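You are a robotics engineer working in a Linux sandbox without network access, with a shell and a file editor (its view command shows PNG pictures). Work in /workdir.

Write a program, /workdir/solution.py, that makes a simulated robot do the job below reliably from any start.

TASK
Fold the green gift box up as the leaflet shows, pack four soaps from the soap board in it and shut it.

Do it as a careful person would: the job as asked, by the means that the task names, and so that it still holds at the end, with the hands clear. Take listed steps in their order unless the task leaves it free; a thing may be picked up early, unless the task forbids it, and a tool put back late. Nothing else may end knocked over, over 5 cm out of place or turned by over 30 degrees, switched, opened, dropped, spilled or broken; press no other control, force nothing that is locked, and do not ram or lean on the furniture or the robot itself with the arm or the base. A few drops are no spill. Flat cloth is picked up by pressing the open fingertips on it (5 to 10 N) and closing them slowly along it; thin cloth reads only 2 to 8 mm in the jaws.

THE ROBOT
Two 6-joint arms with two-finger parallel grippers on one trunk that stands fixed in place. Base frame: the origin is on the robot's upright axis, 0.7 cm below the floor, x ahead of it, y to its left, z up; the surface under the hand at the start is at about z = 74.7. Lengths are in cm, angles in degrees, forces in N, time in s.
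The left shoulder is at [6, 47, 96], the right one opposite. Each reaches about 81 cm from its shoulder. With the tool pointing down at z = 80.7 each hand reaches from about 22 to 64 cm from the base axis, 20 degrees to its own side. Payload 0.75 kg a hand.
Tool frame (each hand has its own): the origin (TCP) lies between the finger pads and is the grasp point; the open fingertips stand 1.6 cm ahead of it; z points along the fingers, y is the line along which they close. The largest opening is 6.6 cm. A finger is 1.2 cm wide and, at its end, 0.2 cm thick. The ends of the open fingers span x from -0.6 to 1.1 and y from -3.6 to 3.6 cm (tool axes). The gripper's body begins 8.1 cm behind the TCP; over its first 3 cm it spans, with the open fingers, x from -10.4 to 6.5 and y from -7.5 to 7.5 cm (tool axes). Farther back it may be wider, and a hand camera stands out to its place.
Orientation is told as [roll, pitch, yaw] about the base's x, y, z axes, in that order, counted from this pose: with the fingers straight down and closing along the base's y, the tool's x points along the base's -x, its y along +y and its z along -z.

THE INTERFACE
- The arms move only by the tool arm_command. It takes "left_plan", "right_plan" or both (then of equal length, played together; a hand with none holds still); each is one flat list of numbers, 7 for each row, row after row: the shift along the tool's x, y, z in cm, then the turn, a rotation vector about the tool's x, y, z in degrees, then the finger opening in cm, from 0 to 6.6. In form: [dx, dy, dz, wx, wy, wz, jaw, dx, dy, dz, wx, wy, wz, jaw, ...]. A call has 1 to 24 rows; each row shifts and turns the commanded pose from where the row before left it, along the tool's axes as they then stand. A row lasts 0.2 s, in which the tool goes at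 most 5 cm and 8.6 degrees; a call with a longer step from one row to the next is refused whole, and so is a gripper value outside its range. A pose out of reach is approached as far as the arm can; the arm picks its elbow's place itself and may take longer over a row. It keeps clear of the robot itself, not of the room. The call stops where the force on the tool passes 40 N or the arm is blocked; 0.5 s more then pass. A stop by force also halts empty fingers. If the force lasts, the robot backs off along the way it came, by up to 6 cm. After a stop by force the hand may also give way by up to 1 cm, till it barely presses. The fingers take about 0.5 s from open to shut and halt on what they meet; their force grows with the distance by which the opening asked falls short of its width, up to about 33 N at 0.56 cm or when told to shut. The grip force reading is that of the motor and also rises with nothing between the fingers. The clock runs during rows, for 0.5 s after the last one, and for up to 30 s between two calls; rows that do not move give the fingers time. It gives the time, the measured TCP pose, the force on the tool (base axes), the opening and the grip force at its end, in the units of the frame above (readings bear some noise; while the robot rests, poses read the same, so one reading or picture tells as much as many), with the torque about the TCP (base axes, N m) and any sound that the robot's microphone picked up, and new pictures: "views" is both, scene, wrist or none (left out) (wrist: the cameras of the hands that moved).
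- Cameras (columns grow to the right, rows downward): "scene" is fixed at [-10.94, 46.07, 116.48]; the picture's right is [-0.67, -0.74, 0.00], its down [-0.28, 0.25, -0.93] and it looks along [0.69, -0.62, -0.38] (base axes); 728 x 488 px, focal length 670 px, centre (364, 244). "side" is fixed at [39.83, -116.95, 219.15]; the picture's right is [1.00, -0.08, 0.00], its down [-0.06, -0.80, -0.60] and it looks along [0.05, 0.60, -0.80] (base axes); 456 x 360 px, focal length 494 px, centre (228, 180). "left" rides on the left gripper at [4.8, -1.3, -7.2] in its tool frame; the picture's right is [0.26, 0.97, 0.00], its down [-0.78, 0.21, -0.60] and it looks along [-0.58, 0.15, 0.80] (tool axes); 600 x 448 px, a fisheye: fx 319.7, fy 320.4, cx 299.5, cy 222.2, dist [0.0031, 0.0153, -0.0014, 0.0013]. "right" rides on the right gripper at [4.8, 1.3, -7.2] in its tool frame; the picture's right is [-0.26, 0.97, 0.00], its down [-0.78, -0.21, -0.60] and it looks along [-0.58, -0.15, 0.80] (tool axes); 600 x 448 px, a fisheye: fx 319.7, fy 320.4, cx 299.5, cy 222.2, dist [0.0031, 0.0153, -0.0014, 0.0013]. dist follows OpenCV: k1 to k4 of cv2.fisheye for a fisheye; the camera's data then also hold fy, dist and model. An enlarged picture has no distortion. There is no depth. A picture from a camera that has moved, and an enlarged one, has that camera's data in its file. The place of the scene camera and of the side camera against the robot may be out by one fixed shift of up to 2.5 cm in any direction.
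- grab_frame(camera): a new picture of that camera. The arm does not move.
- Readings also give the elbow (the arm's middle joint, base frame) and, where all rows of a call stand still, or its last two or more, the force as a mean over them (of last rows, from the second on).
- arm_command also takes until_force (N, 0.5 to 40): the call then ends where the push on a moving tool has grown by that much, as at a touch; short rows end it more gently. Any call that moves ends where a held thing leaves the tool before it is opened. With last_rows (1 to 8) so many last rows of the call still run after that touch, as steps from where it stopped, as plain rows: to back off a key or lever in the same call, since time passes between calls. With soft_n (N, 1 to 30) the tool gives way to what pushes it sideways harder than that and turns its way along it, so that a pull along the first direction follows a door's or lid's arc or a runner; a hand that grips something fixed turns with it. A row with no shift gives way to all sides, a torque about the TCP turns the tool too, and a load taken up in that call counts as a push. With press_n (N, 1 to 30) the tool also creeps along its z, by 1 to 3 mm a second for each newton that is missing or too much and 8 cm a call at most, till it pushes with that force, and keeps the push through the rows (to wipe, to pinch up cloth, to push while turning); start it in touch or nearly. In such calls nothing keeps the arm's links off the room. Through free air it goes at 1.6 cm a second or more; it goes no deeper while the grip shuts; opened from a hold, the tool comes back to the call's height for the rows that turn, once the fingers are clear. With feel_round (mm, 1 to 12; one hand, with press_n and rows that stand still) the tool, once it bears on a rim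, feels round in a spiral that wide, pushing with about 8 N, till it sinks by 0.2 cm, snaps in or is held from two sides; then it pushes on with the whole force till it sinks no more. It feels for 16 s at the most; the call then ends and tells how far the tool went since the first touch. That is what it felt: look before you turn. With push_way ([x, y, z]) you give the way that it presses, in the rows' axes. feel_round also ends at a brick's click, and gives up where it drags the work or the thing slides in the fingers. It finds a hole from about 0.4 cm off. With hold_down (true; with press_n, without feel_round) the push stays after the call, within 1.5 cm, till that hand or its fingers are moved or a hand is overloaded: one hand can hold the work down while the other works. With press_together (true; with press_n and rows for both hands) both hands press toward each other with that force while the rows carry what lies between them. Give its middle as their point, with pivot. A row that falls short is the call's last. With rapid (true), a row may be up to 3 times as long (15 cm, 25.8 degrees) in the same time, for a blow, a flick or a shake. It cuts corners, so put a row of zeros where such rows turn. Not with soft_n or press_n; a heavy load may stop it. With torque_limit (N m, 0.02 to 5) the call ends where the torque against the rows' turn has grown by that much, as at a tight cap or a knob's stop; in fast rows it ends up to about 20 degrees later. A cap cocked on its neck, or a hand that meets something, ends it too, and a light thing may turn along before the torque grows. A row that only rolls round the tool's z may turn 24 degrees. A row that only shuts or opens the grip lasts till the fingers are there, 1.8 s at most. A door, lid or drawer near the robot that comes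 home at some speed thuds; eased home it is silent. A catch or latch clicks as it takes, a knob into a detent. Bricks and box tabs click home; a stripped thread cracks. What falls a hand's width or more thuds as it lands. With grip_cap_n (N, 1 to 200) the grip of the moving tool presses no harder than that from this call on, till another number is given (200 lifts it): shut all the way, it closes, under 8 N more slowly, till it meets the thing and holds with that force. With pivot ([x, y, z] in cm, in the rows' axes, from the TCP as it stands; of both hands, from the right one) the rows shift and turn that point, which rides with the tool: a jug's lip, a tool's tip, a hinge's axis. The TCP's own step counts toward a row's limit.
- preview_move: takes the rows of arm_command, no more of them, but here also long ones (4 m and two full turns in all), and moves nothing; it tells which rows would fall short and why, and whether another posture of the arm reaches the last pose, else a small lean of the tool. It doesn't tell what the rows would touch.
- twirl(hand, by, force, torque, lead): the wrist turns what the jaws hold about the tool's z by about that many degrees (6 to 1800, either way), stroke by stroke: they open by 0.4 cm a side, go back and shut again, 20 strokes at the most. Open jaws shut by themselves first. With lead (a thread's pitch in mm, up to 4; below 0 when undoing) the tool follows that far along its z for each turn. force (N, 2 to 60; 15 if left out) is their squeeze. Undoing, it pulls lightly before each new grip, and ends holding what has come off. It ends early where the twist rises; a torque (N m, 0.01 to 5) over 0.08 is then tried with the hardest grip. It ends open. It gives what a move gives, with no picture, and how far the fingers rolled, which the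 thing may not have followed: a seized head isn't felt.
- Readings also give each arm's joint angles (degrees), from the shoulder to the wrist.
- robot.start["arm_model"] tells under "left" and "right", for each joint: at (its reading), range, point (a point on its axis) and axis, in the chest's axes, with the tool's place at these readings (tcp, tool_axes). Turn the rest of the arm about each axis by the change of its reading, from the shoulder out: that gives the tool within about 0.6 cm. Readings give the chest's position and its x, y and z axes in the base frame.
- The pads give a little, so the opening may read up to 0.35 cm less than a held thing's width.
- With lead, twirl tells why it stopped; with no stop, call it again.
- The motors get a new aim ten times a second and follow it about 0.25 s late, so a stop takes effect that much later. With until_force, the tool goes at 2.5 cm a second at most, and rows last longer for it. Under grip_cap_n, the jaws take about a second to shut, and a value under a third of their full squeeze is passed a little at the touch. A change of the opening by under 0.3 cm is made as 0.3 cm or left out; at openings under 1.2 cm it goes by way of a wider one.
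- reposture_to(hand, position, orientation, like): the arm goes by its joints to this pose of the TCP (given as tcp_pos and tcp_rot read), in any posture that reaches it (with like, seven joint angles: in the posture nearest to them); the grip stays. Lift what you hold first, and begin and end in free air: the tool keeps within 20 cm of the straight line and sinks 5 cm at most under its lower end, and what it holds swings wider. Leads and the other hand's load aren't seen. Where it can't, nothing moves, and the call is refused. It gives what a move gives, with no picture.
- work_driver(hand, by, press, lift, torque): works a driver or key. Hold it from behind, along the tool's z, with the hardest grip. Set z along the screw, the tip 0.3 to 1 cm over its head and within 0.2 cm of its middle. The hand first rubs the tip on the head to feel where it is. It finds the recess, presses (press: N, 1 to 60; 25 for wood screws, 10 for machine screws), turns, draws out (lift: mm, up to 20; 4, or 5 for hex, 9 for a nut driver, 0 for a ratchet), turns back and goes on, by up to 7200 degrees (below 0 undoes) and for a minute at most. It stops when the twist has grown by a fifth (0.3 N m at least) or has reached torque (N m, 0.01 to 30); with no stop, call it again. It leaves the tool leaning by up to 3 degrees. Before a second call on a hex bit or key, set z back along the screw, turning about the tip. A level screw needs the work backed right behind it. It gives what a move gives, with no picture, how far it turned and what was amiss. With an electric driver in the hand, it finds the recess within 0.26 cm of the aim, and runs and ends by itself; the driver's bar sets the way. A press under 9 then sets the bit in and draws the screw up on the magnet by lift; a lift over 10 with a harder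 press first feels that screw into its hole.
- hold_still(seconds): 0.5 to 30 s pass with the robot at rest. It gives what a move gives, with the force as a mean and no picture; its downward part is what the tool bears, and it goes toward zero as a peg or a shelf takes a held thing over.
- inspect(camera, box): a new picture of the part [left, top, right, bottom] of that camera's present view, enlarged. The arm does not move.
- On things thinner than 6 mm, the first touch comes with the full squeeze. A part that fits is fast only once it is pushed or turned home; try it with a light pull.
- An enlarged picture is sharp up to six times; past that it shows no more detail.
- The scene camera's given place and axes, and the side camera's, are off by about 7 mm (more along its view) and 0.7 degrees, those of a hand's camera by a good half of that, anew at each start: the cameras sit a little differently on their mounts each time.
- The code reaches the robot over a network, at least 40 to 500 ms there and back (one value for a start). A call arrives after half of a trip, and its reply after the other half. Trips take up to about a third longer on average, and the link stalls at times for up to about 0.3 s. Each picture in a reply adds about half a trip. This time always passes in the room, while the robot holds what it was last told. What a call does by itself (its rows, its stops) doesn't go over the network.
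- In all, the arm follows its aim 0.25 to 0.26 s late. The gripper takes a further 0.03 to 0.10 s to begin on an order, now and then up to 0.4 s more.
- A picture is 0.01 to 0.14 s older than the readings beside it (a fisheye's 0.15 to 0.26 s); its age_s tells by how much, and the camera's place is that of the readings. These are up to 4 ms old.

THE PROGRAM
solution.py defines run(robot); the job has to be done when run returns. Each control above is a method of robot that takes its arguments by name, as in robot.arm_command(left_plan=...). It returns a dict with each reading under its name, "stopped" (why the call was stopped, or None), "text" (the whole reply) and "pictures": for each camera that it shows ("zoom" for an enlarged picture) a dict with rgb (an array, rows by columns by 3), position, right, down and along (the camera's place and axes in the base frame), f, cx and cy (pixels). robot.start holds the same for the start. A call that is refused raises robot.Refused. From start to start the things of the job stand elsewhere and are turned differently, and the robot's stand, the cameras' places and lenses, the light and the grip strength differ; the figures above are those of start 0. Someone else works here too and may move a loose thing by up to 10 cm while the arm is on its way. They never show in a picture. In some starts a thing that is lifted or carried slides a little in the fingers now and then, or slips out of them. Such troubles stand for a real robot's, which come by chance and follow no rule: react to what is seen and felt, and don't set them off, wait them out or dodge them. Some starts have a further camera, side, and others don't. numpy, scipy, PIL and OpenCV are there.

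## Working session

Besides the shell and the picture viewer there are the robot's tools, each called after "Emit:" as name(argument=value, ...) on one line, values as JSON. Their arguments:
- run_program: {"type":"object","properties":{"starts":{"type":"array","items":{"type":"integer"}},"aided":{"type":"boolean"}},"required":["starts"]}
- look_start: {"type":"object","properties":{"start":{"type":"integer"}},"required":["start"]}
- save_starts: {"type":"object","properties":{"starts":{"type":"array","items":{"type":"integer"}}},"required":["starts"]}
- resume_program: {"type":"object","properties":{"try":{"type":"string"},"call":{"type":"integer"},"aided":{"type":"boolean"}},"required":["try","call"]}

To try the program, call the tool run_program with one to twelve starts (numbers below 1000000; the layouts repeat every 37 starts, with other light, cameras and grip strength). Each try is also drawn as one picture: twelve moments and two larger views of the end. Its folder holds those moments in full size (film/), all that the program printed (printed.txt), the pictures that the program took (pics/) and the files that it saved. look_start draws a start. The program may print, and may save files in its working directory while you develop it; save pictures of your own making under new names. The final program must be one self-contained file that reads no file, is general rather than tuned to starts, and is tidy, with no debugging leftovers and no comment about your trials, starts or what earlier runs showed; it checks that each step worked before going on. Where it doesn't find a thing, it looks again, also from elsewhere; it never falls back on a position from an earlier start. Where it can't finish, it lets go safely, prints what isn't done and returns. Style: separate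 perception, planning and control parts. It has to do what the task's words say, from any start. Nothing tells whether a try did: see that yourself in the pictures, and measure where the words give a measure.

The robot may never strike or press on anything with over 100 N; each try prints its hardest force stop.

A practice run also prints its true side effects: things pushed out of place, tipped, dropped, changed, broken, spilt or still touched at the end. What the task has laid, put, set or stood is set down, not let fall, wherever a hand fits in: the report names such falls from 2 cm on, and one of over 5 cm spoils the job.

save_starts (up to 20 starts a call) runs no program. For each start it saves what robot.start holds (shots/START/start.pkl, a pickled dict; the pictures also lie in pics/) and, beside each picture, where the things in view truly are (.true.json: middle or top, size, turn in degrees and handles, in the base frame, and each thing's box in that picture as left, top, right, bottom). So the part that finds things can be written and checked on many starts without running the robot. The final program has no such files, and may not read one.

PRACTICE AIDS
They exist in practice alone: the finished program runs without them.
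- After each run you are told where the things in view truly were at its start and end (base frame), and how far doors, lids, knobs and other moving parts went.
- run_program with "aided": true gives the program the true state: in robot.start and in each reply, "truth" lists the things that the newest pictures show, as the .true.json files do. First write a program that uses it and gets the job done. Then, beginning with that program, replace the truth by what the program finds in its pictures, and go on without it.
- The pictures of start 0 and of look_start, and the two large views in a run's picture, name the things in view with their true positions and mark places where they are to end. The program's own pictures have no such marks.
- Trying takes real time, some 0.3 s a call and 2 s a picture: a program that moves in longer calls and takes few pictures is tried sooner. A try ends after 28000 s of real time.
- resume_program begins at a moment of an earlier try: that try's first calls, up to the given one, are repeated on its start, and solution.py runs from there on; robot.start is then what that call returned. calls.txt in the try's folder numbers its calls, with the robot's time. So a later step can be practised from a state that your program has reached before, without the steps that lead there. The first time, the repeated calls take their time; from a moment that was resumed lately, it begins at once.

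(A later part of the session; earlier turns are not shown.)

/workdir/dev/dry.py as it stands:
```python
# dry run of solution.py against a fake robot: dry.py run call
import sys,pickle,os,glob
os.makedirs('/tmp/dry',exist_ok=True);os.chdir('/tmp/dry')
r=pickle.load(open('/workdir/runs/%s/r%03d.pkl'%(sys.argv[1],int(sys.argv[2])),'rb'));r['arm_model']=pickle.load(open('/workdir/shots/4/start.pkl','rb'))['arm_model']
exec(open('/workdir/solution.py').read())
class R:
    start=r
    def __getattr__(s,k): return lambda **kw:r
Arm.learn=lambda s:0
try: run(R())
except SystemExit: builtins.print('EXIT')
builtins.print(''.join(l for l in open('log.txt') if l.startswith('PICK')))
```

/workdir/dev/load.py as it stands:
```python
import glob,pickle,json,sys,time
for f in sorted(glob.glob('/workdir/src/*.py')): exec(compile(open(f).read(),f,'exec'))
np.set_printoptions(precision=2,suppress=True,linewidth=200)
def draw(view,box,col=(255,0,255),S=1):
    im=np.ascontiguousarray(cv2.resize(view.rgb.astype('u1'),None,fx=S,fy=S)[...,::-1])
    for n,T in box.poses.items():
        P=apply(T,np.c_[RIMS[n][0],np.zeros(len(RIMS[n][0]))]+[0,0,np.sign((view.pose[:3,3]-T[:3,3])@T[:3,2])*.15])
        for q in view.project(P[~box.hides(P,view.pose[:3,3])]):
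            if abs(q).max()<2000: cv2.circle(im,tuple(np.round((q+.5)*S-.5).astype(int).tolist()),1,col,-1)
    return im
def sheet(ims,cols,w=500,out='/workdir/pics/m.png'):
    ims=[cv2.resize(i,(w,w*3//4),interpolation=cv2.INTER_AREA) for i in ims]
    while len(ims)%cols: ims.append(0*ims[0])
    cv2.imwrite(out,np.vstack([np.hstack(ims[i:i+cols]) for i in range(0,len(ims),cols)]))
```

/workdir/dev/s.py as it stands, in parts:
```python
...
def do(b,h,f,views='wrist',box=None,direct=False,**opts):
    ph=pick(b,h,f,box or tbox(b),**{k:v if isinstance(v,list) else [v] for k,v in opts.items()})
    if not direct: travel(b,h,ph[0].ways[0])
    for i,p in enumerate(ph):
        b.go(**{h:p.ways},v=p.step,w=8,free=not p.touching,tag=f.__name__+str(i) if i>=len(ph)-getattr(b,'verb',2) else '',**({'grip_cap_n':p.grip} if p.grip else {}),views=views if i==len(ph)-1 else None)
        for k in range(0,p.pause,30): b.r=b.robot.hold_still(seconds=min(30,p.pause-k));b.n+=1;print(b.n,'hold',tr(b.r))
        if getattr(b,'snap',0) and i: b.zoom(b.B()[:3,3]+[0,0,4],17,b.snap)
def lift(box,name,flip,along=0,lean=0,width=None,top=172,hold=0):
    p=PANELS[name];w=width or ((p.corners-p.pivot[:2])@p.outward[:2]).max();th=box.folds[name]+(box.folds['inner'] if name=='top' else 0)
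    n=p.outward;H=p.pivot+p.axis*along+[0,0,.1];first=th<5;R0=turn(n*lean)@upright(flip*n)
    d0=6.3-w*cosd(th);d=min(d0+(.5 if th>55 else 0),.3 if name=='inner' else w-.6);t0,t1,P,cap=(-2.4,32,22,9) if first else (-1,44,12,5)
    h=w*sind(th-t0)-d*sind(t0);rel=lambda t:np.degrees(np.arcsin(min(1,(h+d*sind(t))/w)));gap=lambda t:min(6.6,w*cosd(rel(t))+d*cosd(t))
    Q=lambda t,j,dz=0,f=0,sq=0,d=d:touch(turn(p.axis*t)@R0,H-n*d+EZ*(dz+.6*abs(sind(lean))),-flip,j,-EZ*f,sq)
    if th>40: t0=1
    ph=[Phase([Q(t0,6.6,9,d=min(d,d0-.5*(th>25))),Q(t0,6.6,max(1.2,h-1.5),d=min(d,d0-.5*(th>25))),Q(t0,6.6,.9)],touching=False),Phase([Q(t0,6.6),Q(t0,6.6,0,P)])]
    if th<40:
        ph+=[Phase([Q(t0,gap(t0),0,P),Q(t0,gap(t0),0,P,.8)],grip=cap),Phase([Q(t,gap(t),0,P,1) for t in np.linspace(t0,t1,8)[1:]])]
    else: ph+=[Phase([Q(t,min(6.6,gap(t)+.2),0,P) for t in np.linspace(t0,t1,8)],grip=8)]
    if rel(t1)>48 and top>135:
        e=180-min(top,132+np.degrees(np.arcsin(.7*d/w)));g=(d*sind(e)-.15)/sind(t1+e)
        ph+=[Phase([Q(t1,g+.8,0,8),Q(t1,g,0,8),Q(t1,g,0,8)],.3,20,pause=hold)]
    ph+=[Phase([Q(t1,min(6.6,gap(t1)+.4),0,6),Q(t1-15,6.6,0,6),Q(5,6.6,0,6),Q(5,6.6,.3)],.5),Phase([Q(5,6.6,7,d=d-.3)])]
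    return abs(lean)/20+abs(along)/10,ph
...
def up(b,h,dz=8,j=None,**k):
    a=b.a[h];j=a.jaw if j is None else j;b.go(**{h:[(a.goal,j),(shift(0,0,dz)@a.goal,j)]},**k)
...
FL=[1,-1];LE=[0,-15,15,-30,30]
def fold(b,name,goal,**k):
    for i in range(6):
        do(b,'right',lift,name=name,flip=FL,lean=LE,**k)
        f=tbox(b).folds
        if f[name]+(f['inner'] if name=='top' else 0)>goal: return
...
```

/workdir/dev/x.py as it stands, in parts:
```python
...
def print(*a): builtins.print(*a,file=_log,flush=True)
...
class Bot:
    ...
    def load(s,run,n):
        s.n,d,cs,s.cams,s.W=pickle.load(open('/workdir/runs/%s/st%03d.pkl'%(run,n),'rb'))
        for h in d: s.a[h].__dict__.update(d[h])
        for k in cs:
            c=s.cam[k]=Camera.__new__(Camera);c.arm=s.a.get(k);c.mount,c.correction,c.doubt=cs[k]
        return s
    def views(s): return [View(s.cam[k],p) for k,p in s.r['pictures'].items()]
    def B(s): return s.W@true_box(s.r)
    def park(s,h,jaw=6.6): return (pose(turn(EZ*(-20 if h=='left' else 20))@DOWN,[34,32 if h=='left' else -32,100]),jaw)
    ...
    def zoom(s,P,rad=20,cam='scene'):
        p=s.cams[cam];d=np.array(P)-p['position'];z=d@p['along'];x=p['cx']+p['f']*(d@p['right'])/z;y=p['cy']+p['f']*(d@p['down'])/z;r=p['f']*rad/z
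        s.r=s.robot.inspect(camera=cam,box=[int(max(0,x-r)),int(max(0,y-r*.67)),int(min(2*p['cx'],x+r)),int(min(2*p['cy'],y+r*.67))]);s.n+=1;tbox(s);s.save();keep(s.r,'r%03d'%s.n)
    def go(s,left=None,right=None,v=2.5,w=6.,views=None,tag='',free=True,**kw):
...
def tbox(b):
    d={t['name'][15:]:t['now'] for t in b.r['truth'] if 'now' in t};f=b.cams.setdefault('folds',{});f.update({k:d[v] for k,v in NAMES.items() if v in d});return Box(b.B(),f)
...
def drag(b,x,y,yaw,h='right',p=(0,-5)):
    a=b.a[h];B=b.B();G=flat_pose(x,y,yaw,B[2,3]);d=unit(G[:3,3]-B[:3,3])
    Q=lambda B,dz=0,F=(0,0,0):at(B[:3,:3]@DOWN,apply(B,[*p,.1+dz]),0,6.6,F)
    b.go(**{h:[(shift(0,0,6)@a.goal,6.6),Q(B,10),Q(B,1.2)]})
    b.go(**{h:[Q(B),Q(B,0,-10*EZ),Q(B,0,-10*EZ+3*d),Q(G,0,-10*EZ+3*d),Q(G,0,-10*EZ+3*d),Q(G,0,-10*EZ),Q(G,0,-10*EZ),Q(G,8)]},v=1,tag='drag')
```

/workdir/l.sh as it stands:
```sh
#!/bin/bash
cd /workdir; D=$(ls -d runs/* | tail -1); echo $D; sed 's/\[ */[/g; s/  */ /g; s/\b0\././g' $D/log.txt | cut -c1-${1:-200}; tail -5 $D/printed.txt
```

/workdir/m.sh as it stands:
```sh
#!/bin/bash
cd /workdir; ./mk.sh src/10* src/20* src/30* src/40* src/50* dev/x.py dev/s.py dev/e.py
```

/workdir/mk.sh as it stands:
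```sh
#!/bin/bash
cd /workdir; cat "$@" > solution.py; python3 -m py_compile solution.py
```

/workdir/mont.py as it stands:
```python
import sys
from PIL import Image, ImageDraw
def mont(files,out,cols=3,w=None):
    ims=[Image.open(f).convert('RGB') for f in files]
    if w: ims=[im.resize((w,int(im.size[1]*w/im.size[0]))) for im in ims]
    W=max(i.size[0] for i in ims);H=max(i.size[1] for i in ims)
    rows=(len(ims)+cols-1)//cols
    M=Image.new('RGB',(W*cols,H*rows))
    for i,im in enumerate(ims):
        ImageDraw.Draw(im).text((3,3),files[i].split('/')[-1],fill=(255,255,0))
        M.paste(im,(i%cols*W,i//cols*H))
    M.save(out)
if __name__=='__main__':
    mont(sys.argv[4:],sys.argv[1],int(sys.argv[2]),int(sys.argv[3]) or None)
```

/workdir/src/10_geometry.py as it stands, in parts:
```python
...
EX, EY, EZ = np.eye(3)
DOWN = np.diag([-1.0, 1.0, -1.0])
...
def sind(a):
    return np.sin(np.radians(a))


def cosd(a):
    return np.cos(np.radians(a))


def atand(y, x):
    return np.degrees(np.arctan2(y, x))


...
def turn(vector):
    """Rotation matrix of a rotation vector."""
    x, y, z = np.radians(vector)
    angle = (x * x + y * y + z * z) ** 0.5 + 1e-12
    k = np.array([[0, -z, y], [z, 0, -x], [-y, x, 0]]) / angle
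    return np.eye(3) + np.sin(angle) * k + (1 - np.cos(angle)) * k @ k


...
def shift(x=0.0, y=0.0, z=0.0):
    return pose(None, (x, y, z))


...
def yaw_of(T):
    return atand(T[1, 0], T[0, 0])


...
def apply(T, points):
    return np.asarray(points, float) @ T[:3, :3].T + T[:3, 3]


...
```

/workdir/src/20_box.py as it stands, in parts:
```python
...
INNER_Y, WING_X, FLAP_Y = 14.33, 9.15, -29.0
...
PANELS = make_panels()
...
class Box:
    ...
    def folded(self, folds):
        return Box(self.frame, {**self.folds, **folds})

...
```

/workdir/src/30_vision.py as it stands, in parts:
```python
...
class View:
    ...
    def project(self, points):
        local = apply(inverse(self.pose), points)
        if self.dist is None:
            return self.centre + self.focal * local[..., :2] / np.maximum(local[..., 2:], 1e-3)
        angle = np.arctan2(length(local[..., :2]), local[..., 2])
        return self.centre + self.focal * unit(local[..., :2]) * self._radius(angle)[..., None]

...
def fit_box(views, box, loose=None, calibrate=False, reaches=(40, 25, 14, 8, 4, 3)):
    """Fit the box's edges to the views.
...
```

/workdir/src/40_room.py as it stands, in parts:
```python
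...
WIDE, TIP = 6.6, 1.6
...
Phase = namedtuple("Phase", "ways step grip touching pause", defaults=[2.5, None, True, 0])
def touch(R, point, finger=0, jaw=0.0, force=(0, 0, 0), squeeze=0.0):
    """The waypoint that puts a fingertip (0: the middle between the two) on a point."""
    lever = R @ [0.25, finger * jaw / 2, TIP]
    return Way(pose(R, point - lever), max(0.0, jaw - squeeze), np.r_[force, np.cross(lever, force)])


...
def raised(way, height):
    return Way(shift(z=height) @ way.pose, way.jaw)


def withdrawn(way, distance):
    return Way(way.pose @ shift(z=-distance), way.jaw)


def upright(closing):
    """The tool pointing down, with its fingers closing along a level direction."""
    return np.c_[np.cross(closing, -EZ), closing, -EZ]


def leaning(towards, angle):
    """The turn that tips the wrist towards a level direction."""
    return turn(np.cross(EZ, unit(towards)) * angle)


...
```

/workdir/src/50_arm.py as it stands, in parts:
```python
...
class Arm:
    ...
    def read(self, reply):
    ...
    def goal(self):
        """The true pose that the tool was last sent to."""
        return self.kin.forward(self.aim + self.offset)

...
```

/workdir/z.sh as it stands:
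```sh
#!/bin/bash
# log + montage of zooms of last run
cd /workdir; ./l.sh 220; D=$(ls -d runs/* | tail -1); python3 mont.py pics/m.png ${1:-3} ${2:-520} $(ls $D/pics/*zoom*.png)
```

Emit:
resume_program(try="039_start4", call=273, aided=true)

```text
start 4: the program ran to its end; ended at 1021 s after 15 calls; force stops 0; side effects: none; picture: runs/041_start4/film.png
truly, at the start (base frame, cm): green gift box middle [42.7, -7.5, 74.9], turned 177.0 degrees; soap middle [38.5, 33.1, 76.6], turned -148.0 degrees; green gift box inside top [42.7, -7.6, 75.1], turned 177.0 degrees; soap middle [47.3, 20.7, 76.6], turned -147.0 degrees; soap middle [42.3, 26.4, 76.6], turned -144.0 degrees; soap middle [33.5, 38.8, 76.6], turned -143.0 degrees; green gift box right front ear middle [30.9, 4.0, 74.9], turned to -0.0 degrees (shut 90.0, open 0.0); green gift box right side middle [30.3, -6.8, 74.9], turned to 0.0 degrees (shut 90.0, open 0.0); green gift box front wall middle [43.3, 3.4, 74.9], turned to -0.0 degrees (shut 90.0, open 0.0); green gift box wall top middle [43.5, 6.5, 74.9], turned to -0.0 degrees (shut 90.0, open 0.0); green gift box inner wall middle [43.7, 9.6, 74.9], turned to -0.0 degrees (shut 90.0, open 0.0); green gift box right back ear middle [29.7, -17.5, 74.9], turned to 0.0 degrees (shut 90.0, open 0.0); green gift box back wall middle [42.0, -18.4, 74.9], turned to -0.0 degrees (shut 90.0, open 0.0); green gift box left front ear middle [55.7, 2.5, 74.9], turned to -0.0 degrees (shut 90.0, open 0.0); green gift box left side middle [55.1, -8.2, 74.9], turned to 0.0 degrees (shut 90.0, open 0.0); soap board middle [40.4, 29.7, 75.2], turned -145.0 degrees
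truly, at the end (base frame, cm): green gift box middle [33.3, -8.0, 74.9], turned -180.0 degrees; soap middle [38.5, 33.1, 76.6], turned -148.0 degrees; green gift box inside top [33.3, -8.2, 75.1], turned -180.0 degrees; soap middle [47.3, 20.7, 76.6], turned -147.0 degrees; soap middle [42.3, 26.4, 76.6], turned -144.0 degrees; soap middle [33.5, 38.8, 76.6], turned -143.0 degrees; green gift box right front ear middle [26.5, -0.2, 77.7], turned to 89.6 degrees (shut 90.0, open 0.0); green gift box inner wall middle [33.2, -0.5, 77.7], turned to 88.9 degrees (shut 90.0, open 0.0); green gift box front wall middle [33.2, 0.2, 77.7], turned to 89.5 degrees (shut 90.0, open 0.0); green gift box wall top middle [33.2, -0.1, 80.4], turned to 90.3 degrees (shut 90.0, open 0.0); green gift box right side middle [23.6, -8.1, 77.7], turned to 89.4 degrees (shut 90.0, open 0.0); green gift box left front ear middle [40.0, -0.1, 77.7], turned to 89.6 degrees (shut 90.0, open 0.0); green gift box left side middle [42.9, -7.9, 77.7], turned to 89.4 degrees (shut 90.0, open 0.0); green gift box right back ear middle [26.4, -16.8, 77.7], turned to 70.6 degrees (shut 90.0, open 0.0); green gift box left back ear middle [40.1, -16.3, 77.7], turned to 79.0 degrees (shut 90.0, open 0.0); green gift box back wall middle [33.4, -18.9, 74.9], turned to -0.0 degrees (shut 90.0, open 0.0)
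truly, parts that move: green gift box right front ear turns from 90 (shut) to 0 (open) degrees: -0 at the start, -0 to 90 on the way, 89.6 at the end; green gift box right side turns from 90 (shut) to 0 (open) degrees: 0 at the start, 0 to 89.4 on the way, 89.4 at the end; green gift box front wall turns from 90 (shut) to 0 (open) degrees: -0 at the start, -0 to 90.5 on the way, 89.5 at the end; green gift box wall top turns from 90 (shut) to 0 (open) degrees: -0 at the start, -0 to 91.6 on the way, 90.3 at the end; green gift box inner wall turns from 90 (shut) to 0 (open) degrees: -0 at the start, -0 to 120.5 on the way, 88.9 at the end; green gift box right back ear turns from 90 (shut) to 0 (open) degrees: 0 at the start, 0 to 70.6 on the way, 70.6 at the end; green gift box back wall turns from 90 (shut) to 0 (open) degrees: -0 at the start, -0 to 2.7 on the way, -0 at the end; green gift box left front ear turns from 90 (shut) to 0 (open) degrees: -0 at the start, -0 to 90 on the way, 89.6 at the end
```

```bash
cd /workdir && ./z.sh 2 620
```

```text
runs/041_start4
 !! ['heard: click, click']
274 j l e [-.4 .4 -1. ] F [0 0 1] gap 1.27 .1 box[33.1, -7.9, 74.9] .0 t0 bw=0 fw=90 iw=90 lbe=79 lfe=89 ls=89 rbe=70 rfe=89 rs=89 wt=90
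275 j l e [-.3 .2 -.8] F [-1 3 0] gap 1.77 .1 iw=89
276 j l e [-.3 .3 -.8] F [-2 5 -2] gap 1.3 .0 box[33.2, -7.9, 74.9] .0 t0
277 j l e [-.2 .2 -.6] F [-3 6 -2] gap 1.77 .1 
278 j l e [-.2 .3 -.7] F [-2 5 -2] gap 2.38 .0 wt=91
279 j l e [-.1 .2 -.6] F [2 -7 -2] gap 1.77 .1 
280 j l e [-.1 .2 -.6] F [1 -2 -1] gap 1.3 .5 
282 cap l e [-.1 .3 -.6] F [2 -6 0] gap .93 4.0 box[33.3, -8.0, 74.9] .0 t0
283 cap l e [-.1 .3 -.6] F [1 -6 0] gap .9 9.5 
284 cap l e [-.1 .3 -.6] F [-1 -2 -2] gap .88 15.7 
285 j l e [. .2 -.6] F [4 -9 -3] gap 2.98 .0 iw=88
286 up r e [-.2 -.2 -1.7] F [0 0 -3] gap .0 .0 fw=89 wt=90
287 end l e [.1 -.1 -.1] F [0 0 -3] gap 5.97 .1 
```

```bash
cd /workdir; cat > dev/e.py <<'EOF'
def run(robot):
    b=Bot(robot).load('041_start4',288);b.quiet=1;b.verb=2
    up(b,'left',10);b.go(left=b.park('left'))
    drag(b,40,-12,0,p=(0,-2))
    for n in ('flap',('wing',1),('wing',-1)): fold(b,n,91,top=176,hold=6)
    b.zoom(b.B()[:3,3]+[0,-12,4],22)
EOF
./m.sh
```

```text
(no output)
```

Emit:
resume_program(try="041_start4", call=288, aided=true)

```text
start 4: the program ran to its end; ended at 1249 s after 85 calls; force stops 1, the hardest at 48 N; side effects: none; picture: runs/042_start4/film.png
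truly, at the start (base frame, cm): green gift box middle [42.7, -7.5, 74.9], turned 177.0 degrees; soap middle [38.5, 33.1, 76.6], turned -148.0 degrees; green gift box inside top [42.7, -7.6, 75.1], turned 177.0 degrees; soap middle [47.3, 20.7, 76.6], turned -147.0 degrees; soap middle [42.3, 26.4, 76.6], turned -144.0 degrees; soap middle [33.5, 38.8, 76.6], turned -143.0 degrees; green gift box right front ear middle [30.9, 4.0, 74.9], turned to -0.0 degrees (shut 90.0, open 0.0); green gift box right side middle [30.3, -6.8, 74.9], turned to 0.0 degrees (shut 90.0, open 0.0); green gift box front wall middle [43.3, 3.4, 74.9], turned to -0.0 degrees (shut 90.0, open 0.0); green gift box wall top middle [43.5, 6.5, 74.9], turned to -0.0 degrees (shut 90.0, open 0.0); green gift box inner wall middle [43.7, 9.6, 74.9], turned to -0.0 degrees (shut 90.0, open 0.0); green gift box right back ear middle [29.7, -17.5, 74.9], turned to 0.0 degrees (shut 90.0, open 0.0); green gift box back wall middle [42.0, -18.4, 74.9], turned to -0.0 degrees (shut 90.0, open 0.0); green gift box left front ear middle [55.7, 2.5, 74.9], turned to -0.0 degrees (shut 90.0, open 0.0); green gift box left side middle [55.1, -8.2, 74.9], turned to 0.0 degrees (shut 90.0, open 0.0); soap board middle [40.4, 29.7, 75.2], turned -145.0 degrees
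truly, at the end (base frame, cm): green gift box middle [38.6, -11.2, 74.9], turned 178.0 degrees; soap middle [38.5, 33.1, 76.6], turned -148.0 degrees; green gift box inside top [38.6, -11.4, 75.1], turned 178.0 degrees; soap middle [47.3, 20.7, 76.6], turned -147.0 degrees; soap middle [42.3, 26.4, 76.6], turned -144.0 degrees; soap middle [33.5, 38.8, 76.6], turned -143.0 degrees; green gift box right lid wing middle [26.6, -32.5, 75.0], turned to 1.2 degrees (shut 90.0, open 0.0); green gift box lid flap middle [37.7, -39.9, 77.2], turned to 97.4 degrees (shut 90.0, open 0.0); green gift box lid middle [37.9, -32.6, 74.9], turned to 0.0 degrees (shut 90.0, open 0.0); green gift box right back ear middle [31.5, -19.8, 77.7], turned to 70.7 degrees (shut 90.0, open 0.0); green gift box back wall middle [38.3, -22.2, 74.9], turned to -0.0 degrees (shut 90.0, open 0.0); green gift box left lid wing middle [47.1, -33.2, 77.0], turned to 91.3 degrees (shut 90.0, open 0.0); green gift box left back ear middle [45.2, -19.8, 77.7], turned to 79.0 degrees (shut 90.0, open 0.0); green gift box right side middle [29.0, -10.9, 77.7], turned to 89.4 degrees (shut 90.0, open 0.0); soap board middle [40.4, 29.7, 75.2], turned -145.0 degrees; green gift box left side middle [48.3, -11.6, 77.7], turned to 89.4 degrees (shut 90.0, open 0.0)
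truly, parts that move: green gift box right front ear turns from 90 (shut) to 0 (open) degrees: -0 at the start, -0 to 89.9 on the way, 89.6 at the end; green gift box right side turns from 90 (shut) to 0 (open) degrees: 0 at the start, 0 to 89.4 on the way, 89.4 at the end; green gift box front wall turns from 90 (shut) to 0 (open) degrees: -0 at the start, -0 to 90.4 on the way, 89.5 at the end; green gift box wall top turns from 90 (shut) to 0 (open) degrees: -0 at the start, -0 to 91.6 on the way, 90.3 at the end; green gift box inner wall turns from 90 (shut) to 0 (open) degrees: -0 at the start, -0 to 118.9 on the way, 88.9 at the end; green gift box right back ear turns from 90 (shut) to 0 (open) degrees: 0 at the start, 0 to 70.7 on the way, 70.7 at the end; green gift box back wall turns from 90 (shut) to 0 (open) degrees: -0 at the start, -0.1 to 0.4 on the way, -0 at the end; green gift box left front ear turns from 90 (shut) to 0 (open) degrees: -0 at the start, -0 to 89.9 on the way, 89.6 at the end
```

```bash
cd /workdir && ./z.sh 1 620
```

```text
runs/042_start4
292 drag r e [. -.1 -.9] F [0 2 -4] gap 6.55 .0 box[39.6, -11.9, 74.9] -1.0 t0 bw=0 fw=89 iw=88 lbe=79 lfe=89 ls=89 rbe=70 rfe=89 rs=89 wt=90
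PICK lift 4.0 flap -1 0 176 6
298 lift4 r e [-.1 -.1 -.2] F [3 1 -4] gap 6.6 .1 l_=0 lf=17 llw=0 rlw=0
299 lift5 r e [-.1 -. -.2] F [0 0 -4] gap 6.6 .0 
PICK lift 4.0 flap -1 0 176 6
305 lift4 r e [-.2 -.2 -.2] F [6 1 -4] gap 6.58 .2 box[39.7, -11.7, 74.9] -1.0 t0 lf=37
306 lift5 r e [. -.1 -.2] F [0 0 -5] gap 6.58 .0 
PICK lift 3.5 flap -1 0 176 6
313 hold box[39.7, -11.6, 74.9] -1.0 t0 lf=152
314 lift5 r e [-.1 -.1 -.1] F [5 1 -5] gap 6.6 .0 box[39.8, -11.2, 74.9] -1.0 t0 lf=89
315 lift6 r e [-.1 -.2 -.3] F [0 0 -5] gap 6.6 .1 
PICK lift 3.6 flap -1 0 176 6
321 hold box[39.8, -11.3, 74.9] -2.0 t0 lf=162
322 lift4 r e [-.2 -.2 -.1] F [6 1 -4] gap 6.6 .0 box[40.0, -10.9, 74.9] -1.0 t0 lf=97
323 lift5 r e [-. -. -.2] F [0 0 -5] gap 6.6 .1 
PICK lift 4.0 ('wing', 1) -1 -15 176 6
329 lift4 r e [-.4 -.1 . ] F [-2 -1 -3] gap 6.6 .1 box[39.9, -11.0, 74.9] -2.0 t0 llw=19
330 lift5 r e [-.4 -.1 -.2] F [0 0 -4] gap 6.6 .2 
PICK lift 4.0 ('wing', 1) -1 -15 176 6
336 lift4 r e [-.3 -.1 .2] F [-2 -1 -2] gap 6.6 .0 box[39.8, -11.1, 74.9] -2.0 t0 llw=40
337 lift5 r e [-.1 . -.3] F [1 0 -5] gap 6.6 .0 
PICK lift 2.6 ('wing', 1) -1 -15 176 6
343 hold box[39.7, -11.0, 74.9] -2.0 t0 llw=154
344 lift4 r e [-.1 -.1 .3] F [0 1 -1] gap 6.55 .0 box[39.4, -11.1, 74.9] -2.0 t0 llw=91
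345 lift5 r e [-.1 -.1 -.3] F [0 1 -4] gap 6.55 .2 
PICK lift .5 ('wing', -1) 1 0 176 6
 !! ['stopped in row 2 (right hand): the force on the tool passed its limit at 48 N (the readings are from after the stop); the commanded pose is now the measured one']
351 lift4 r e [1. -.1 .9] F [-3 0 13] gap 6.2 .0 box[39.3, -11.2, 74.9] -2.0 t0 rlw=1
352 lift5 r e [.1 . -.2] F [4 3 -3] gap 6.55 .0 
PICK lift .5 ('wing', -1) 1 0 176 6
358 lift4 r e [.2 . .2] F [4 3 -5] gap 6.6 .1 box[39.1, -11.2, 74.9] -2.0 t0 rlw=0
359 lift5 r e [.2 . .3] F [0 0 -4] gap 6.6 .0 
PICK lift .3 ('wing', -1) 1 0 176 6
365 lift4 r e [.1 . . ] F [5 2 -5] gap 6.58 .1 box[38.8, -11.3, 74.9] -2.0 t0 rlw=1
366 lift5 r e [. -.1 .1] F [0 -1 -6] gap 6.58 .0 
PICK lift .0 ('wing', -1) 1 0 176 6
372 lift4 r e [. .1 . ] F [5 2 -5] gap 6.6 .1 box[38.6, -11.2, 74.9] -2.0 t0
373 lift5 r e [. . -.] F [0 0 -6] gap 6.6 .1 
PICK lift -.1 ('wing', -1) 1 0 176 6
```

```bash
cd /workdir; cat > dev/e.py <<'EOF'
def run(robot):
    b=Bot(robot).load('042_start4',345);b.quiet=1;b.verb=7
    drag(b,45,-9,0,p=(0,-2))
    fold(b,('wing',-1),91,top=176,hold=6)
    b.zoom(b.B()[:3,3]+[0,-12,4],22)
EOF
./m.sh
```

```text
(no output)
```

Emit:
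resume_program(try="042_start4", call=345, aided=true)

```text
start 4: the program ran to its end; ended at 1301 s after 45 calls; force stops 0; side effects: none; picture: runs/043_start4/film.png
truly, at the start (base frame, cm): green gift box middle [42.7, -7.5, 74.9], turned 177.0 degrees; soap middle [38.5, 33.1, 76.6], turned -148.0 degrees; green gift box inside top [42.7, -7.6, 75.1], turned 177.0 degrees; soap middle [47.3, 20.7, 76.6], turned -147.0 degrees; soap middle [42.3, 26.4, 76.6], turned -144.0 degrees; soap middle [33.5, 38.8, 76.6], turned -143.0 degrees; green gift box right front ear middle [30.9, 4.0, 74.9], turned to -0.0 degrees (shut 90.0, open 0.0); green gift box right side middle [30.3, -6.8, 74.9], turned to 0.0 degrees (shut 90.0, open 0.0); green gift box front wall middle [43.3, 3.4, 74.9], turned to -0.0 degrees (shut 90.0, open 0.0); green gift box wall top middle [43.5, 6.5, 74.9], turned to -0.0 degrees (shut 90.0, open 0.0); green gift box inner wall middle [43.7, 9.6, 74.9], turned to -0.0 degrees (shut 90.0, open 0.0); green gift box right back ear middle [29.7, -17.5, 74.9], turned to 0.0 degrees (shut 90.0, open 0.0); green gift box back wall middle [42.0, -18.4, 74.9], turned to -0.0 degrees (shut 90.0, open 0.0); green gift box left front ear middle [55.7, 2.5, 74.9], turned to -0.0 degrees (shut 90.0, open 0.0); green gift box left side middle [55.1, -8.2, 74.9], turned to 0.0 degrees (shut 90.0, open 0.0); soap board middle [40.4, 29.7, 75.2], turned -145.0 degrees
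truly, at the end (base frame, cm): green gift box middle [43.6, -9.3, 74.9], turned 179.0 degrees; soap middle [38.5, 33.1, 76.6], turned -148.0 degrees; green gift box inside top [43.6, -9.5, 75.1], turned 179.0 degrees; soap middle [47.3, 20.7, 76.6], turned -147.0 degrees; soap middle [42.3, 26.4, 76.6], turned -144.0 degrees; soap middle [33.5, 38.8, 76.6], turned -143.0 degrees; green gift box right lid wing middle [32.0, -30.9, 74.9], turned to 0.4 degrees (shut 90.0, open 0.0); green gift box lid flap middle [43.2, -38.0, 77.2], turned to 97.3 degrees (shut 90.0, open 0.0); green gift box lid middle [43.3, -30.7, 74.9], turned to 0.0 degrees (shut 90.0, open 0.0); green gift box right back ear middle [36.6, -18.0, 77.7], turned to 70.7 degrees (shut 90.0, open 0.0); green gift box back wall middle [43.5, -20.3, 74.9], turned to -0.0 degrees (shut 90.0, open 0.0); green gift box left lid wing middle [52.5, -31.1, 77.0], turned to 91.3 degrees (shut 90.0, open 0.0); green gift box right side middle [33.9, -9.2, 77.7], turned to 89.4 degrees (shut 90.0, open 0.0); green gift box left back ear middle [50.3, -17.8, 77.7], turned to 79.0 degrees (shut 90.0, open 0.0); soap board middle [40.4, 29.7, 75.2], turned -145.0 degrees; green gift box left side middle [53.3, -9.5, 77.7], turned to 89.4 degrees (shut 90.0, open 0.0)
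truly, parts that move: green gift box right front ear turns from 90 (shut) to 0 (open) degrees: -0 at the start, -0 to 89.6 on the way, 89.6 at the end; green gift box right side turns from 90 (shut) to 0 (open) degrees: 0 at the start, 0 to 89.4 on the way, 89.4 at the end; green gift box front wall turns from 90 (shut) to 0 (open) degrees: -0 at the start, -0 to 89.5 on the way, 89.5 at the end; green gift box wall top turns from 90 (shut) to 0 (open) degrees: -0 at the start, -0 to 90.3 on the way, 90.3 at the end; green gift box inner wall turns from 90 (shut) to 0 (open) degrees: -0 at the start, -0 to 89 on the way, 89 at the end; green gift box right back ear turns from 90 (shut) to 0 (open) degrees: 0 at the start, 0 to 70.7 on the way, 70.7 at the end; green gift box back wall turns from 90 (shut) to 0 (open) degrees: -0 at the start, -0.1 to -0 on the way, -0 at the end; green gift box left front ear turns from 90 (shut) to 0 (open) degrees: -0 at the start, -0 to 89.6 on the way, 89.6 at the end
```

```bash
cd /workdir && ./z.sh 1 620
```

```text
runs/043_start4
347 drag r e [-.2 -.3 -.5] F [1 1 -4] gap 6.55 .0 box[44.6, -9.3, 74.9] -3.0 t0 bw=0 fw=89 iw=89 lbe=79 lfe=89 ls=89 rbe=70 rfe=89 rs=89 wt=90
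PICK lift 3.8 ('wing', -1) 1 0 176 6
349 lift0 r e [.1 . -. ] F [1 1 3] gap 6.55 .0 l_=0 lf=97 llw=91 rlw=0
350 lift1 r e [-.2 -.1 -. ] F [6 4 22] gap 6.6 1.5 
351 lift2 r e [-.2 -.1 -. ] F [2 2 15] gap 6.17 8.7 box[44.5, -9.4, 74.9] -3.0 t0
352 lift3 r e [-.1 -.2 -.3] F [-2 0 17] gap 4.85 .2 box[44.4, -9.4, 74.9] -3.0 t0
353 lift4 r e [-.1 .1 .1] F [6 3 -5] gap 6.6 .1 box[44.6, -9.3, 74.9] -3.0 t0
354 lift5 r e [.1 .1 .3] F [0 0 -5] gap 6.6 .0 
PICK lift 3.8 ('wing', -1) 1 0 176 6
356 lift0 r e [-. .3 -.1] F [0 0 3] gap 6.6 .0 
357 lift1 r e [-.1 .1 -. ] F [2 5 16] gap 6.6 .0 
358 lift2 r e [-.2 .1 -. ] F [2 2 17] gap 6.3 6.3 box[44.5, -9.3, 74.9] -3.0 t0
359 lift3 r e [-.1 -.1 -.3] F [0 2 16] gap 4.85 .0 box[44.2, -9.4, 74.9] -3.0 t0
360 lift4 r e [. . .1] F [5 2 -4] gap 6.55 .0 box[44.3, -9.3, 74.9] -2.0 t0
361 lift5 r e [.1 -.1 . ] F [1 -1 -4] gap 6.55 .0 
PICK lift 3.7 ('wing', -1) 1 0 176 6
363 lift0 r e [. .2 . ] F [2 0 2] gap 6.55 .0 
364 lift1 r e [-.2 .1 -. ] F [4 1 18] gap 6.58 .4 
365 lift2 r e [-.3 . -. ] F [3 4 14] gap 6.25 5.7 box[44.2, -9.4, 74.9] -2.0 t0
366 lift3 r e [-.2 -.1 -.2] F [-2 1 20] gap 5.0 .0 box[44.0, -9.4, 74.9] -2.0 t0
367 lift4 r e [-. .1 .1] F [6 2 -3] gap 6.58 .0 box[44.1, -9.3, 74.9] -2.0 t0
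368 lift5 r e [.2 .1 .1] F [0 0 -4] gap 6.58 .1 
PICK lift 3.7 ('wing', -1) 1 0 176 6
370 lift0 r e [-.1 .2 -.1] F [1 1 3] gap 6.58 .1 
371 lift1 r e [-.3 .1 -. ] F [5 3 16] gap 6.6 1.4 
372 lift2 r e [-.3 .1 -. ] F [0 3 20] gap 6.15 7.3 box[44.0, -9.4, 74.9] -2.0 t0
373 lift3 r e [-.1 -. -.3] F [-2 1 19] gap 4.83 .0 box[43.8, -9.4, 74.9] -2.0 t0
374 lift4 r e [-. -. .] F [4 1 -4] gap 6.6 .1 box[43.9, -9.4, 74.9] -1.0 t0
375 lift5 r e [.1 -.1 .2] F [1 0 -4] gap 6.6 .0 
PICK lift 3.7 ('wing', -1) 1 0 176 6
377 lift0 r e [-.1 .1 -.1] F [0 1 3] gap 6.6 .1 
378 lift1 r e [-.2 -. -.1] F [5 3 26] gap 6.6 .0 
379 lift2 r e [-.3 -. -. ] F [4 2 19] gap 6.2 8.9 box[43.8, -9.4, 74.9] -1.0 t0
380 lift3 r e [-.2 -.1 -.3] F [-3 -1 18] gap 4.85 .0 box[43.6, -9.5, 74.9] -1.0 t0
381 lift4 r e [-. -. .1] F [5 3 -4] gap 6.6 .1 box[43.8, -9.4, 74.9] -1.0 t0
382 lift5 r e [-.1 -. . ] F [0 -1 -5] gap 6.6 .0 
PICK lift 3.7 ('wing', -1) 1 0 176 6
384 lift0 r e [.1 . -.1] F [2 0 3] gap 6.6 .1 
385 lift1 r e [-.2 -. -. ] F [6 3 20] gap 6.6 .1 
386 lift2 r e [-.3 -.1 -. ] F [5 3 14] gap 6.15 5.4 box[43.7, -9.4, 74.9] -1.0 t0
387 lift3 r e [-.2 -.2 -.3] F [-3 -2 20] gap 4.88 .0 box[43.4, -9.5, 74.9] -1.0 t0
388 lift4 r e [-. . .1] F [5 2 -4] gap 6.58 .1 box[43.6, -9.3, 74.9] -1.0 t0
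389 lift5 r e [. -.1 .2] F [0 0 -5] gap 6.58 .1 
```

```bash
cd /workdir && cat > dev/fit1.py <<'EOF'
exec(open('/workdir/dev/load.py').read())
import os;os.makedirs('/tmp/dry',exist_ok=True);os.chdir('/tmp/dry');exec(open('/workdir/dev/x.py').read());print=builtins.print
def bot(run,n):
    class R: start=pickle.load(open('/workdir/runs/%s/r%03d.pkl'%(run,n),'rb'))
    R.start['arm_model']=pickle.load(open('/workdir/shots/4/start.pkl','rb'))['arm_model'];return Bot(R).load(run,n)
if __name__=='__main__':
  ims=[]
  for run,n in [('042_start4',299),('042_start4',330),('042_start4',345),('042_start4',359),('043_start4',354),('043_start4',361)]:
    b=bot(run,n);V=b.views();t=tbox(b);t0=time.time();f,d,s=fit_box(V,t,{'flap':10,('wing',1):10,('wing',-1):10},reaches=(20,12,8,4,3))
    print(n,(apply(f.frame,[0,-23,0])-apply(t.frame,[0,-23,0])),round(yaw_of(f.frame)-yaw_of(t.frame),1),[(round(f.folds[k]-t.folds[k],1)) for k in ('flap',('wing',1),('wing',-1))],d[:4],s,round(time.time()-t0,2))
    im=draw(V[0],t);a=b.a['right']
    for p in V[0].project(apply(a.pose,[[x,k*a.gap/2,TIP] for k in (-1,1) for x in (-.4,.85)])): cv2.circle(im,tuple(np.round(p).astype(int).tolist()),2,(0,0,255),-1)
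    ims.append(im)
  sheet(ims,3,520)
EOF
timeout 100 python3 dev/fit1.py
```

```text
299 [ 0.6  -0.45  0.  ] 1.6 [np.float64(-1.6), np.float64(5.0), np.float64(0.0)] [0.24 0.06 0.   0.44] 15 0.05
330 [ 0.44 -0.55  0.  ] 1.6 [np.float64(-2.0), np.float64(0.8), np.float64(0.0)] [0.08 0.09 0.   0.26] 15 0.05
345 [ 0.19 -0.15  0.  ] 0.1 [np.float64(-0.0), np.float64(0.0), np.float64(0.0)] [0.44 0.53 0.   5.99] 4 0.04
359 [-0.2  -0.13 -0.  ] -0.4 [np.float64(0.0), np.float64(0.0), np.float64(-0.0)] [0.09 0.06 0.   0.29] 14 0.04
354 [-0.36 -0.17  0.  ] -0.9 [np.float64(0.0), np.float64(0.0), np.float64(3.0)] [0.09 0.06 0.   0.26] 17 0.04
361 [-0.34 -0.19  0.  ] -1.2 [np.float64(0.0), np.float64(0.0), np.float64(1.6)] [0.12 0.07 0.   0.35] 12 0.04
```

View /workdir/pics/m.png

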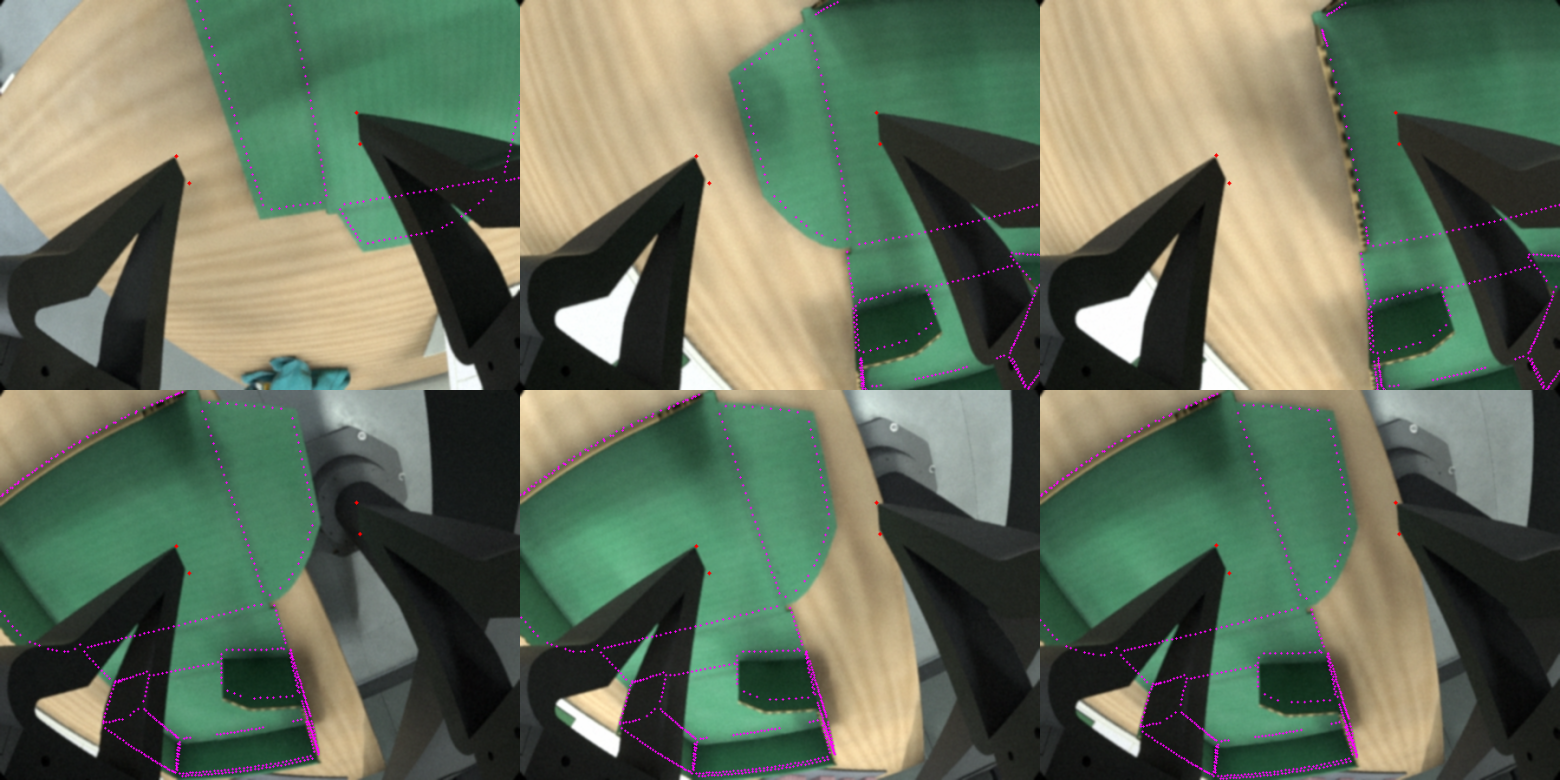

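```bash
cd /workdir; sed -i 's/d0=6.3-w\*cosd(th);/d0=max(5.8-w*cosd(th),(6.6-w*cosd(th))\/2);/' dev/s.py && cat >> dev/s.py <<'EOF'
def flatten(box,name,flip,along=0,lean=0,top=174):
    p=PANELS[name];n=p.outward;H=p.pivot+p.axis*along+[0,0,.1];R0=turn(n*lean)@upright(flip*n);d=5.1
    Q=lambda t,j,dz=0,f=0:touch(turn(p.axis*t)@R0,H-n*d+EZ*(dz+.6*abs(sind(lean))),-flip,j,-EZ*f)
    def S(a,f=8):
        x,z=d+3.2*cosd(a),3.2*sind(a);return Q(atand(z,x),np.hypot(x,z),0,f)
    return abs(lean)/20+abs(along)/10,[Phase([Q(1,6.6,9),Q(1,6.6,1)],touching=False),Phase([Q(1,6.6),Q(1,6.6,0,8),Q(25,6.6,0,8)]+[S(a) for a in (105,120,135,150,162)]+[S(top,14)]*2,.5,20,pause=6),Phase([S(a,4) for a in (top,150,120,100)]+[Q(25,6.6),Q(5,6.6,.5),Q(5,6.6,7)],1)]
def backup(box,s,flip,l0=-40,l1=45,top=90):
    def Q(a,j=0): return touch(leaning(EY,l0+(l1-l0)*a/90)@upright(flip*EX),apply(box.folded({'back':a}).poses['lid'],[s*(WING_X+2.4*cosd(box.folds['wing',s])),-22.5,2.4]),0,j)
    o=Q(50,3)
    return abs(l1-l0-90)/40,[Phase([withdrawn(Q(0,3),7),Q(0,3)],touching=False),Phase([Q(0)],grip=15),Phase([Q(a) for a in np.linspace(0,top,13)],1.5,pause=6),Phase([Q(a) for a in np.linspace(top,50,6)]+[o,o,withdrawn(o,8)])]
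def shut(box,spin,states,r=13,first=False,P=0):
    def Q(hb,hl,dz=0): return touch(leaning(EY,np.interp(hb+hl,[90,170],[-45,0]))@turn(EZ*spin)@DOWN,apply(box.folded({'back':hb,'lid':hl}).poses['lid'],[0,-13.67-r,-.35-dz]),0,0,-EZ*P)
    return 0,([Phase([raised(Q(*states[0],4),8),Q(*states[0],4)],touching=False)] if first else [])+[Phase([Q(*s) for s in states],1.2)]
EOF
cat > dev/e.py <<'EOF'
def run(robot):
    b=Bot(robot).load('043_start4',347);b.quiet=1;b.verb=1
    fold(b,('wing',-1),72,top=176)
    for n in (('wing',-1),'flap'): do(b,'right',flatten,name=n,flip=FL,lean=LE)
    drag(b,41,-10,0,p=(0,-2))
    do(b,'left',pin,p=[(0,7.9,5.5)],lean=[35],head=[90],spin=[0,180,90,-90],P=15,views=None);b.verb=3
    do(b,'right',backup,s=FL,flip=FL,l0=[-40,-25],l1=[45,30])
    b.zoom(b.B()[:3,3]+[0,-8,8],25)
    box=tbox(b);hb=box.folds['back'];a=b.a['right'];b.go(right=[(shift(z=8)@a.goal,0)]);b.verb=1
    S=lambda st,**k:do(b,'right',shut,spin=0,states=[st],box=box,views=None,direct=True,**k)
    S([(hb,0),(65,0),(80,0),(89,0),(89,15),(89,30),(88,45),(87,60)],first=True);b.zoom(b.B()[:3,3]+[0,0,5],18)
    up(b,'left',3);b.go(left=[(b.a['left'].goal@shift(z=-10),0),b.park('left')],tag='away')
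    for st in ((85,70),(85,78),(87,84),(90,90)): S([st,st])
    b.zoom(b.B()[:3,3]+[0,0,5],18)
    for P in (8,16): S([(90,90)]*3,P=P)
    up(b,'right',10,tag='off');b.zoom(b.B()[:3,3]+[0,0,5],18)
EOF
./m.sh; timeout 100 python3 dev/dry.py 043_start4 354 | tail -12
```

```text
PICK lift 3.7 ('wing', -1) 1 0 176
PICK lift 3.7 ('wing', -1) 1 0 176
PICK lift 3.7 ('wing', -1) 1 0 176
PICK lift 3.7 ('wing', -1) 1 0 176
PICK lift 3.7 ('wing', -1) 1 0 176
PICK lift 3.7 ('wing', -1) 1 0 176
PICK flatten 4.0 ('wing', -1) 1 0
PICK flatten 2.2 flap 1 0
PICK pin 3.9 (0, 7.9, 5.5) 35 90 0 15
PICK backup 4.0 -1 1 -40 30
PICK shut -15.1 0 [(-0.0, 0), (65, 0), (80, 0), (89, 0), (89, 15), (89, 30), (88, 45), (87, 60)] True
```

Emit:
resume_program(try="043_start4", call=347, aided=true)

```text
start 4: the program ran to its end; ended at 1366 s after 55 calls; force stops 0; side effects: none; picture: runs/044_start4/film.png
truly, at the start (base frame, cm): green gift box middle [42.7, -7.5, 74.9], turned 177.0 degrees; soap middle [38.5, 33.1, 76.6], turned -148.0 degrees; green gift box inside top [42.7, -7.6, 75.1], turned 177.0 degrees; soap middle [47.3, 20.7, 76.6], turned -147.0 degrees; soap middle [42.3, 26.4, 76.6], turned -144.0 degrees; soap middle [33.5, 38.8, 76.6], turned -143.0 degrees; green gift box right front ear middle [30.9, 4.0, 74.9], turned to -0.0 degrees (shut 90.0, open 0.0); green gift box right side middle [30.3, -6.8, 74.9], turned to 0.0 degrees (shut 90.0, open 0.0); green gift box front wall middle [43.3, 3.4, 74.9], turned to -0.0 degrees (shut 90.0, open 0.0); green gift box wall top middle [43.5, 6.5, 74.9], turned to -0.0 degrees (shut 90.0, open 0.0); green gift box inner wall middle [43.7, 9.6, 74.9], turned to -0.0 degrees (shut 90.0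, open 0.0); green gift box right back ear middle [29.7, -17.5, 74.9], turned to 0.0 degrees (shut 90.0, open 0.0); green gift box back wall middle [42.0, -18.4, 74.9], turned to -0.0 degrees (shut 90.0, open 0.0); green gift box left front ear middle [55.7, 2.5, 74.9], turned to -0.0 degrees (shut 90.0, open 0.0); green gift box left side middle [55.1, -8.2, 74.9], turned to 0.0 degrees (shut 90.0, open 0.0); soap board middle [40.4, 29.7, 75.2], turned -145.0 degrees
truly, at the end (base frame, cm): green gift box middle [41.8, -11.5, 75.0], turned -179.0 degrees; soap middle [38.5, 33.1, 76.6], turned -148.0 degrees; green gift box inside top [41.8, -11.7, 75.1], turned -179.0 degrees; soap middle [47.3, 20.7, 76.6], turned -147.0 degrees; soap middle [42.3, 26.4, 76.6], turned -144.0 degrees; soap middle [33.5, 38.8, 76.6], turned -143.0 degrees; green gift box wall top middle [41.6, -3.6, 80.4], turned to 89.9 degrees (shut 90.0, open 0.0); green gift box front wall middle [41.6, -3.3, 77.7], turned to 89.5 degrees (shut 90.0, open 0.0); green gift box inner wall middle [41.6, -4.0, 77.7], turned to 89.4 degrees (shut 90.0, open 0.0); green gift box right front ear middle [34.9, -3.8, 77.7], turned to 89.6 degrees (shut 90.0, open 0.0); green gift box left front ear middle [48.4, -3.5, 77.7], turned to 89.6 degrees (shut 90.0, open 0.0); green gift box right side middle [32.1, -11.7, 77.7], turned to 89.2 degrees (shut 90.0, open 0.0); green gift box left side middle [51.5, -11.3, 77.7], turned to 89.3 degrees (shut 90.0, open 0.0); green gift box right back ear middle [35.1, -20.3, 77.8], turned to 73.3 degrees (shut 90.0, open 0.0); green gift box left back ear middle [48.7, -19.7, 77.8], turned to 79.0 degrees (shut 90.0, open 0.0); green gift box back wall middle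 [42.0, -22.4, 75.0], turned to -1.4 degrees (shut 90.0, open 0.0)
truly, parts that move: green gift box right front ear turns from 90 (shut) to 0 (open) degrees: -0 at the start, -0 to 89.6 on the way, 89.6 at the end; green gift box right side turns from 90 (shut) to 0 (open) degrees: 0 at the start, 0 to 89.4 on the way, 89.2 at the end; green gift box front wall turns from 90 (shut) to 0 (open) degrees: -0 at the start, -0 to 90.5 on the way, 89.5 at the end; green gift box wall top turns from 90 (shut) to 0 (open) degrees: -0 at the start, -0 to 90.3 on the way, 89.9 at the end; green gift box inner wall turns from 90 (shut) to 0 (open) degrees: -0 at the start, -0 to 89.4 on the way, 89.4 at the end; green gift box right back ear turns from 90 (shut) to 0 (open) degrees: 0 at the start, 0 to 73.3 on the way, 73.3 at the end; green gift box back wall turns from 90 (shut) to 0 (open) degrees: -0 at the start, -1.4 to -0 on the way, -1.4 at the end; green gift box left front ear turns from 90 (shut) to 0 (open) degrees: -0 at the start, -0 to 90.1 on the way, 89.6 at the end
```

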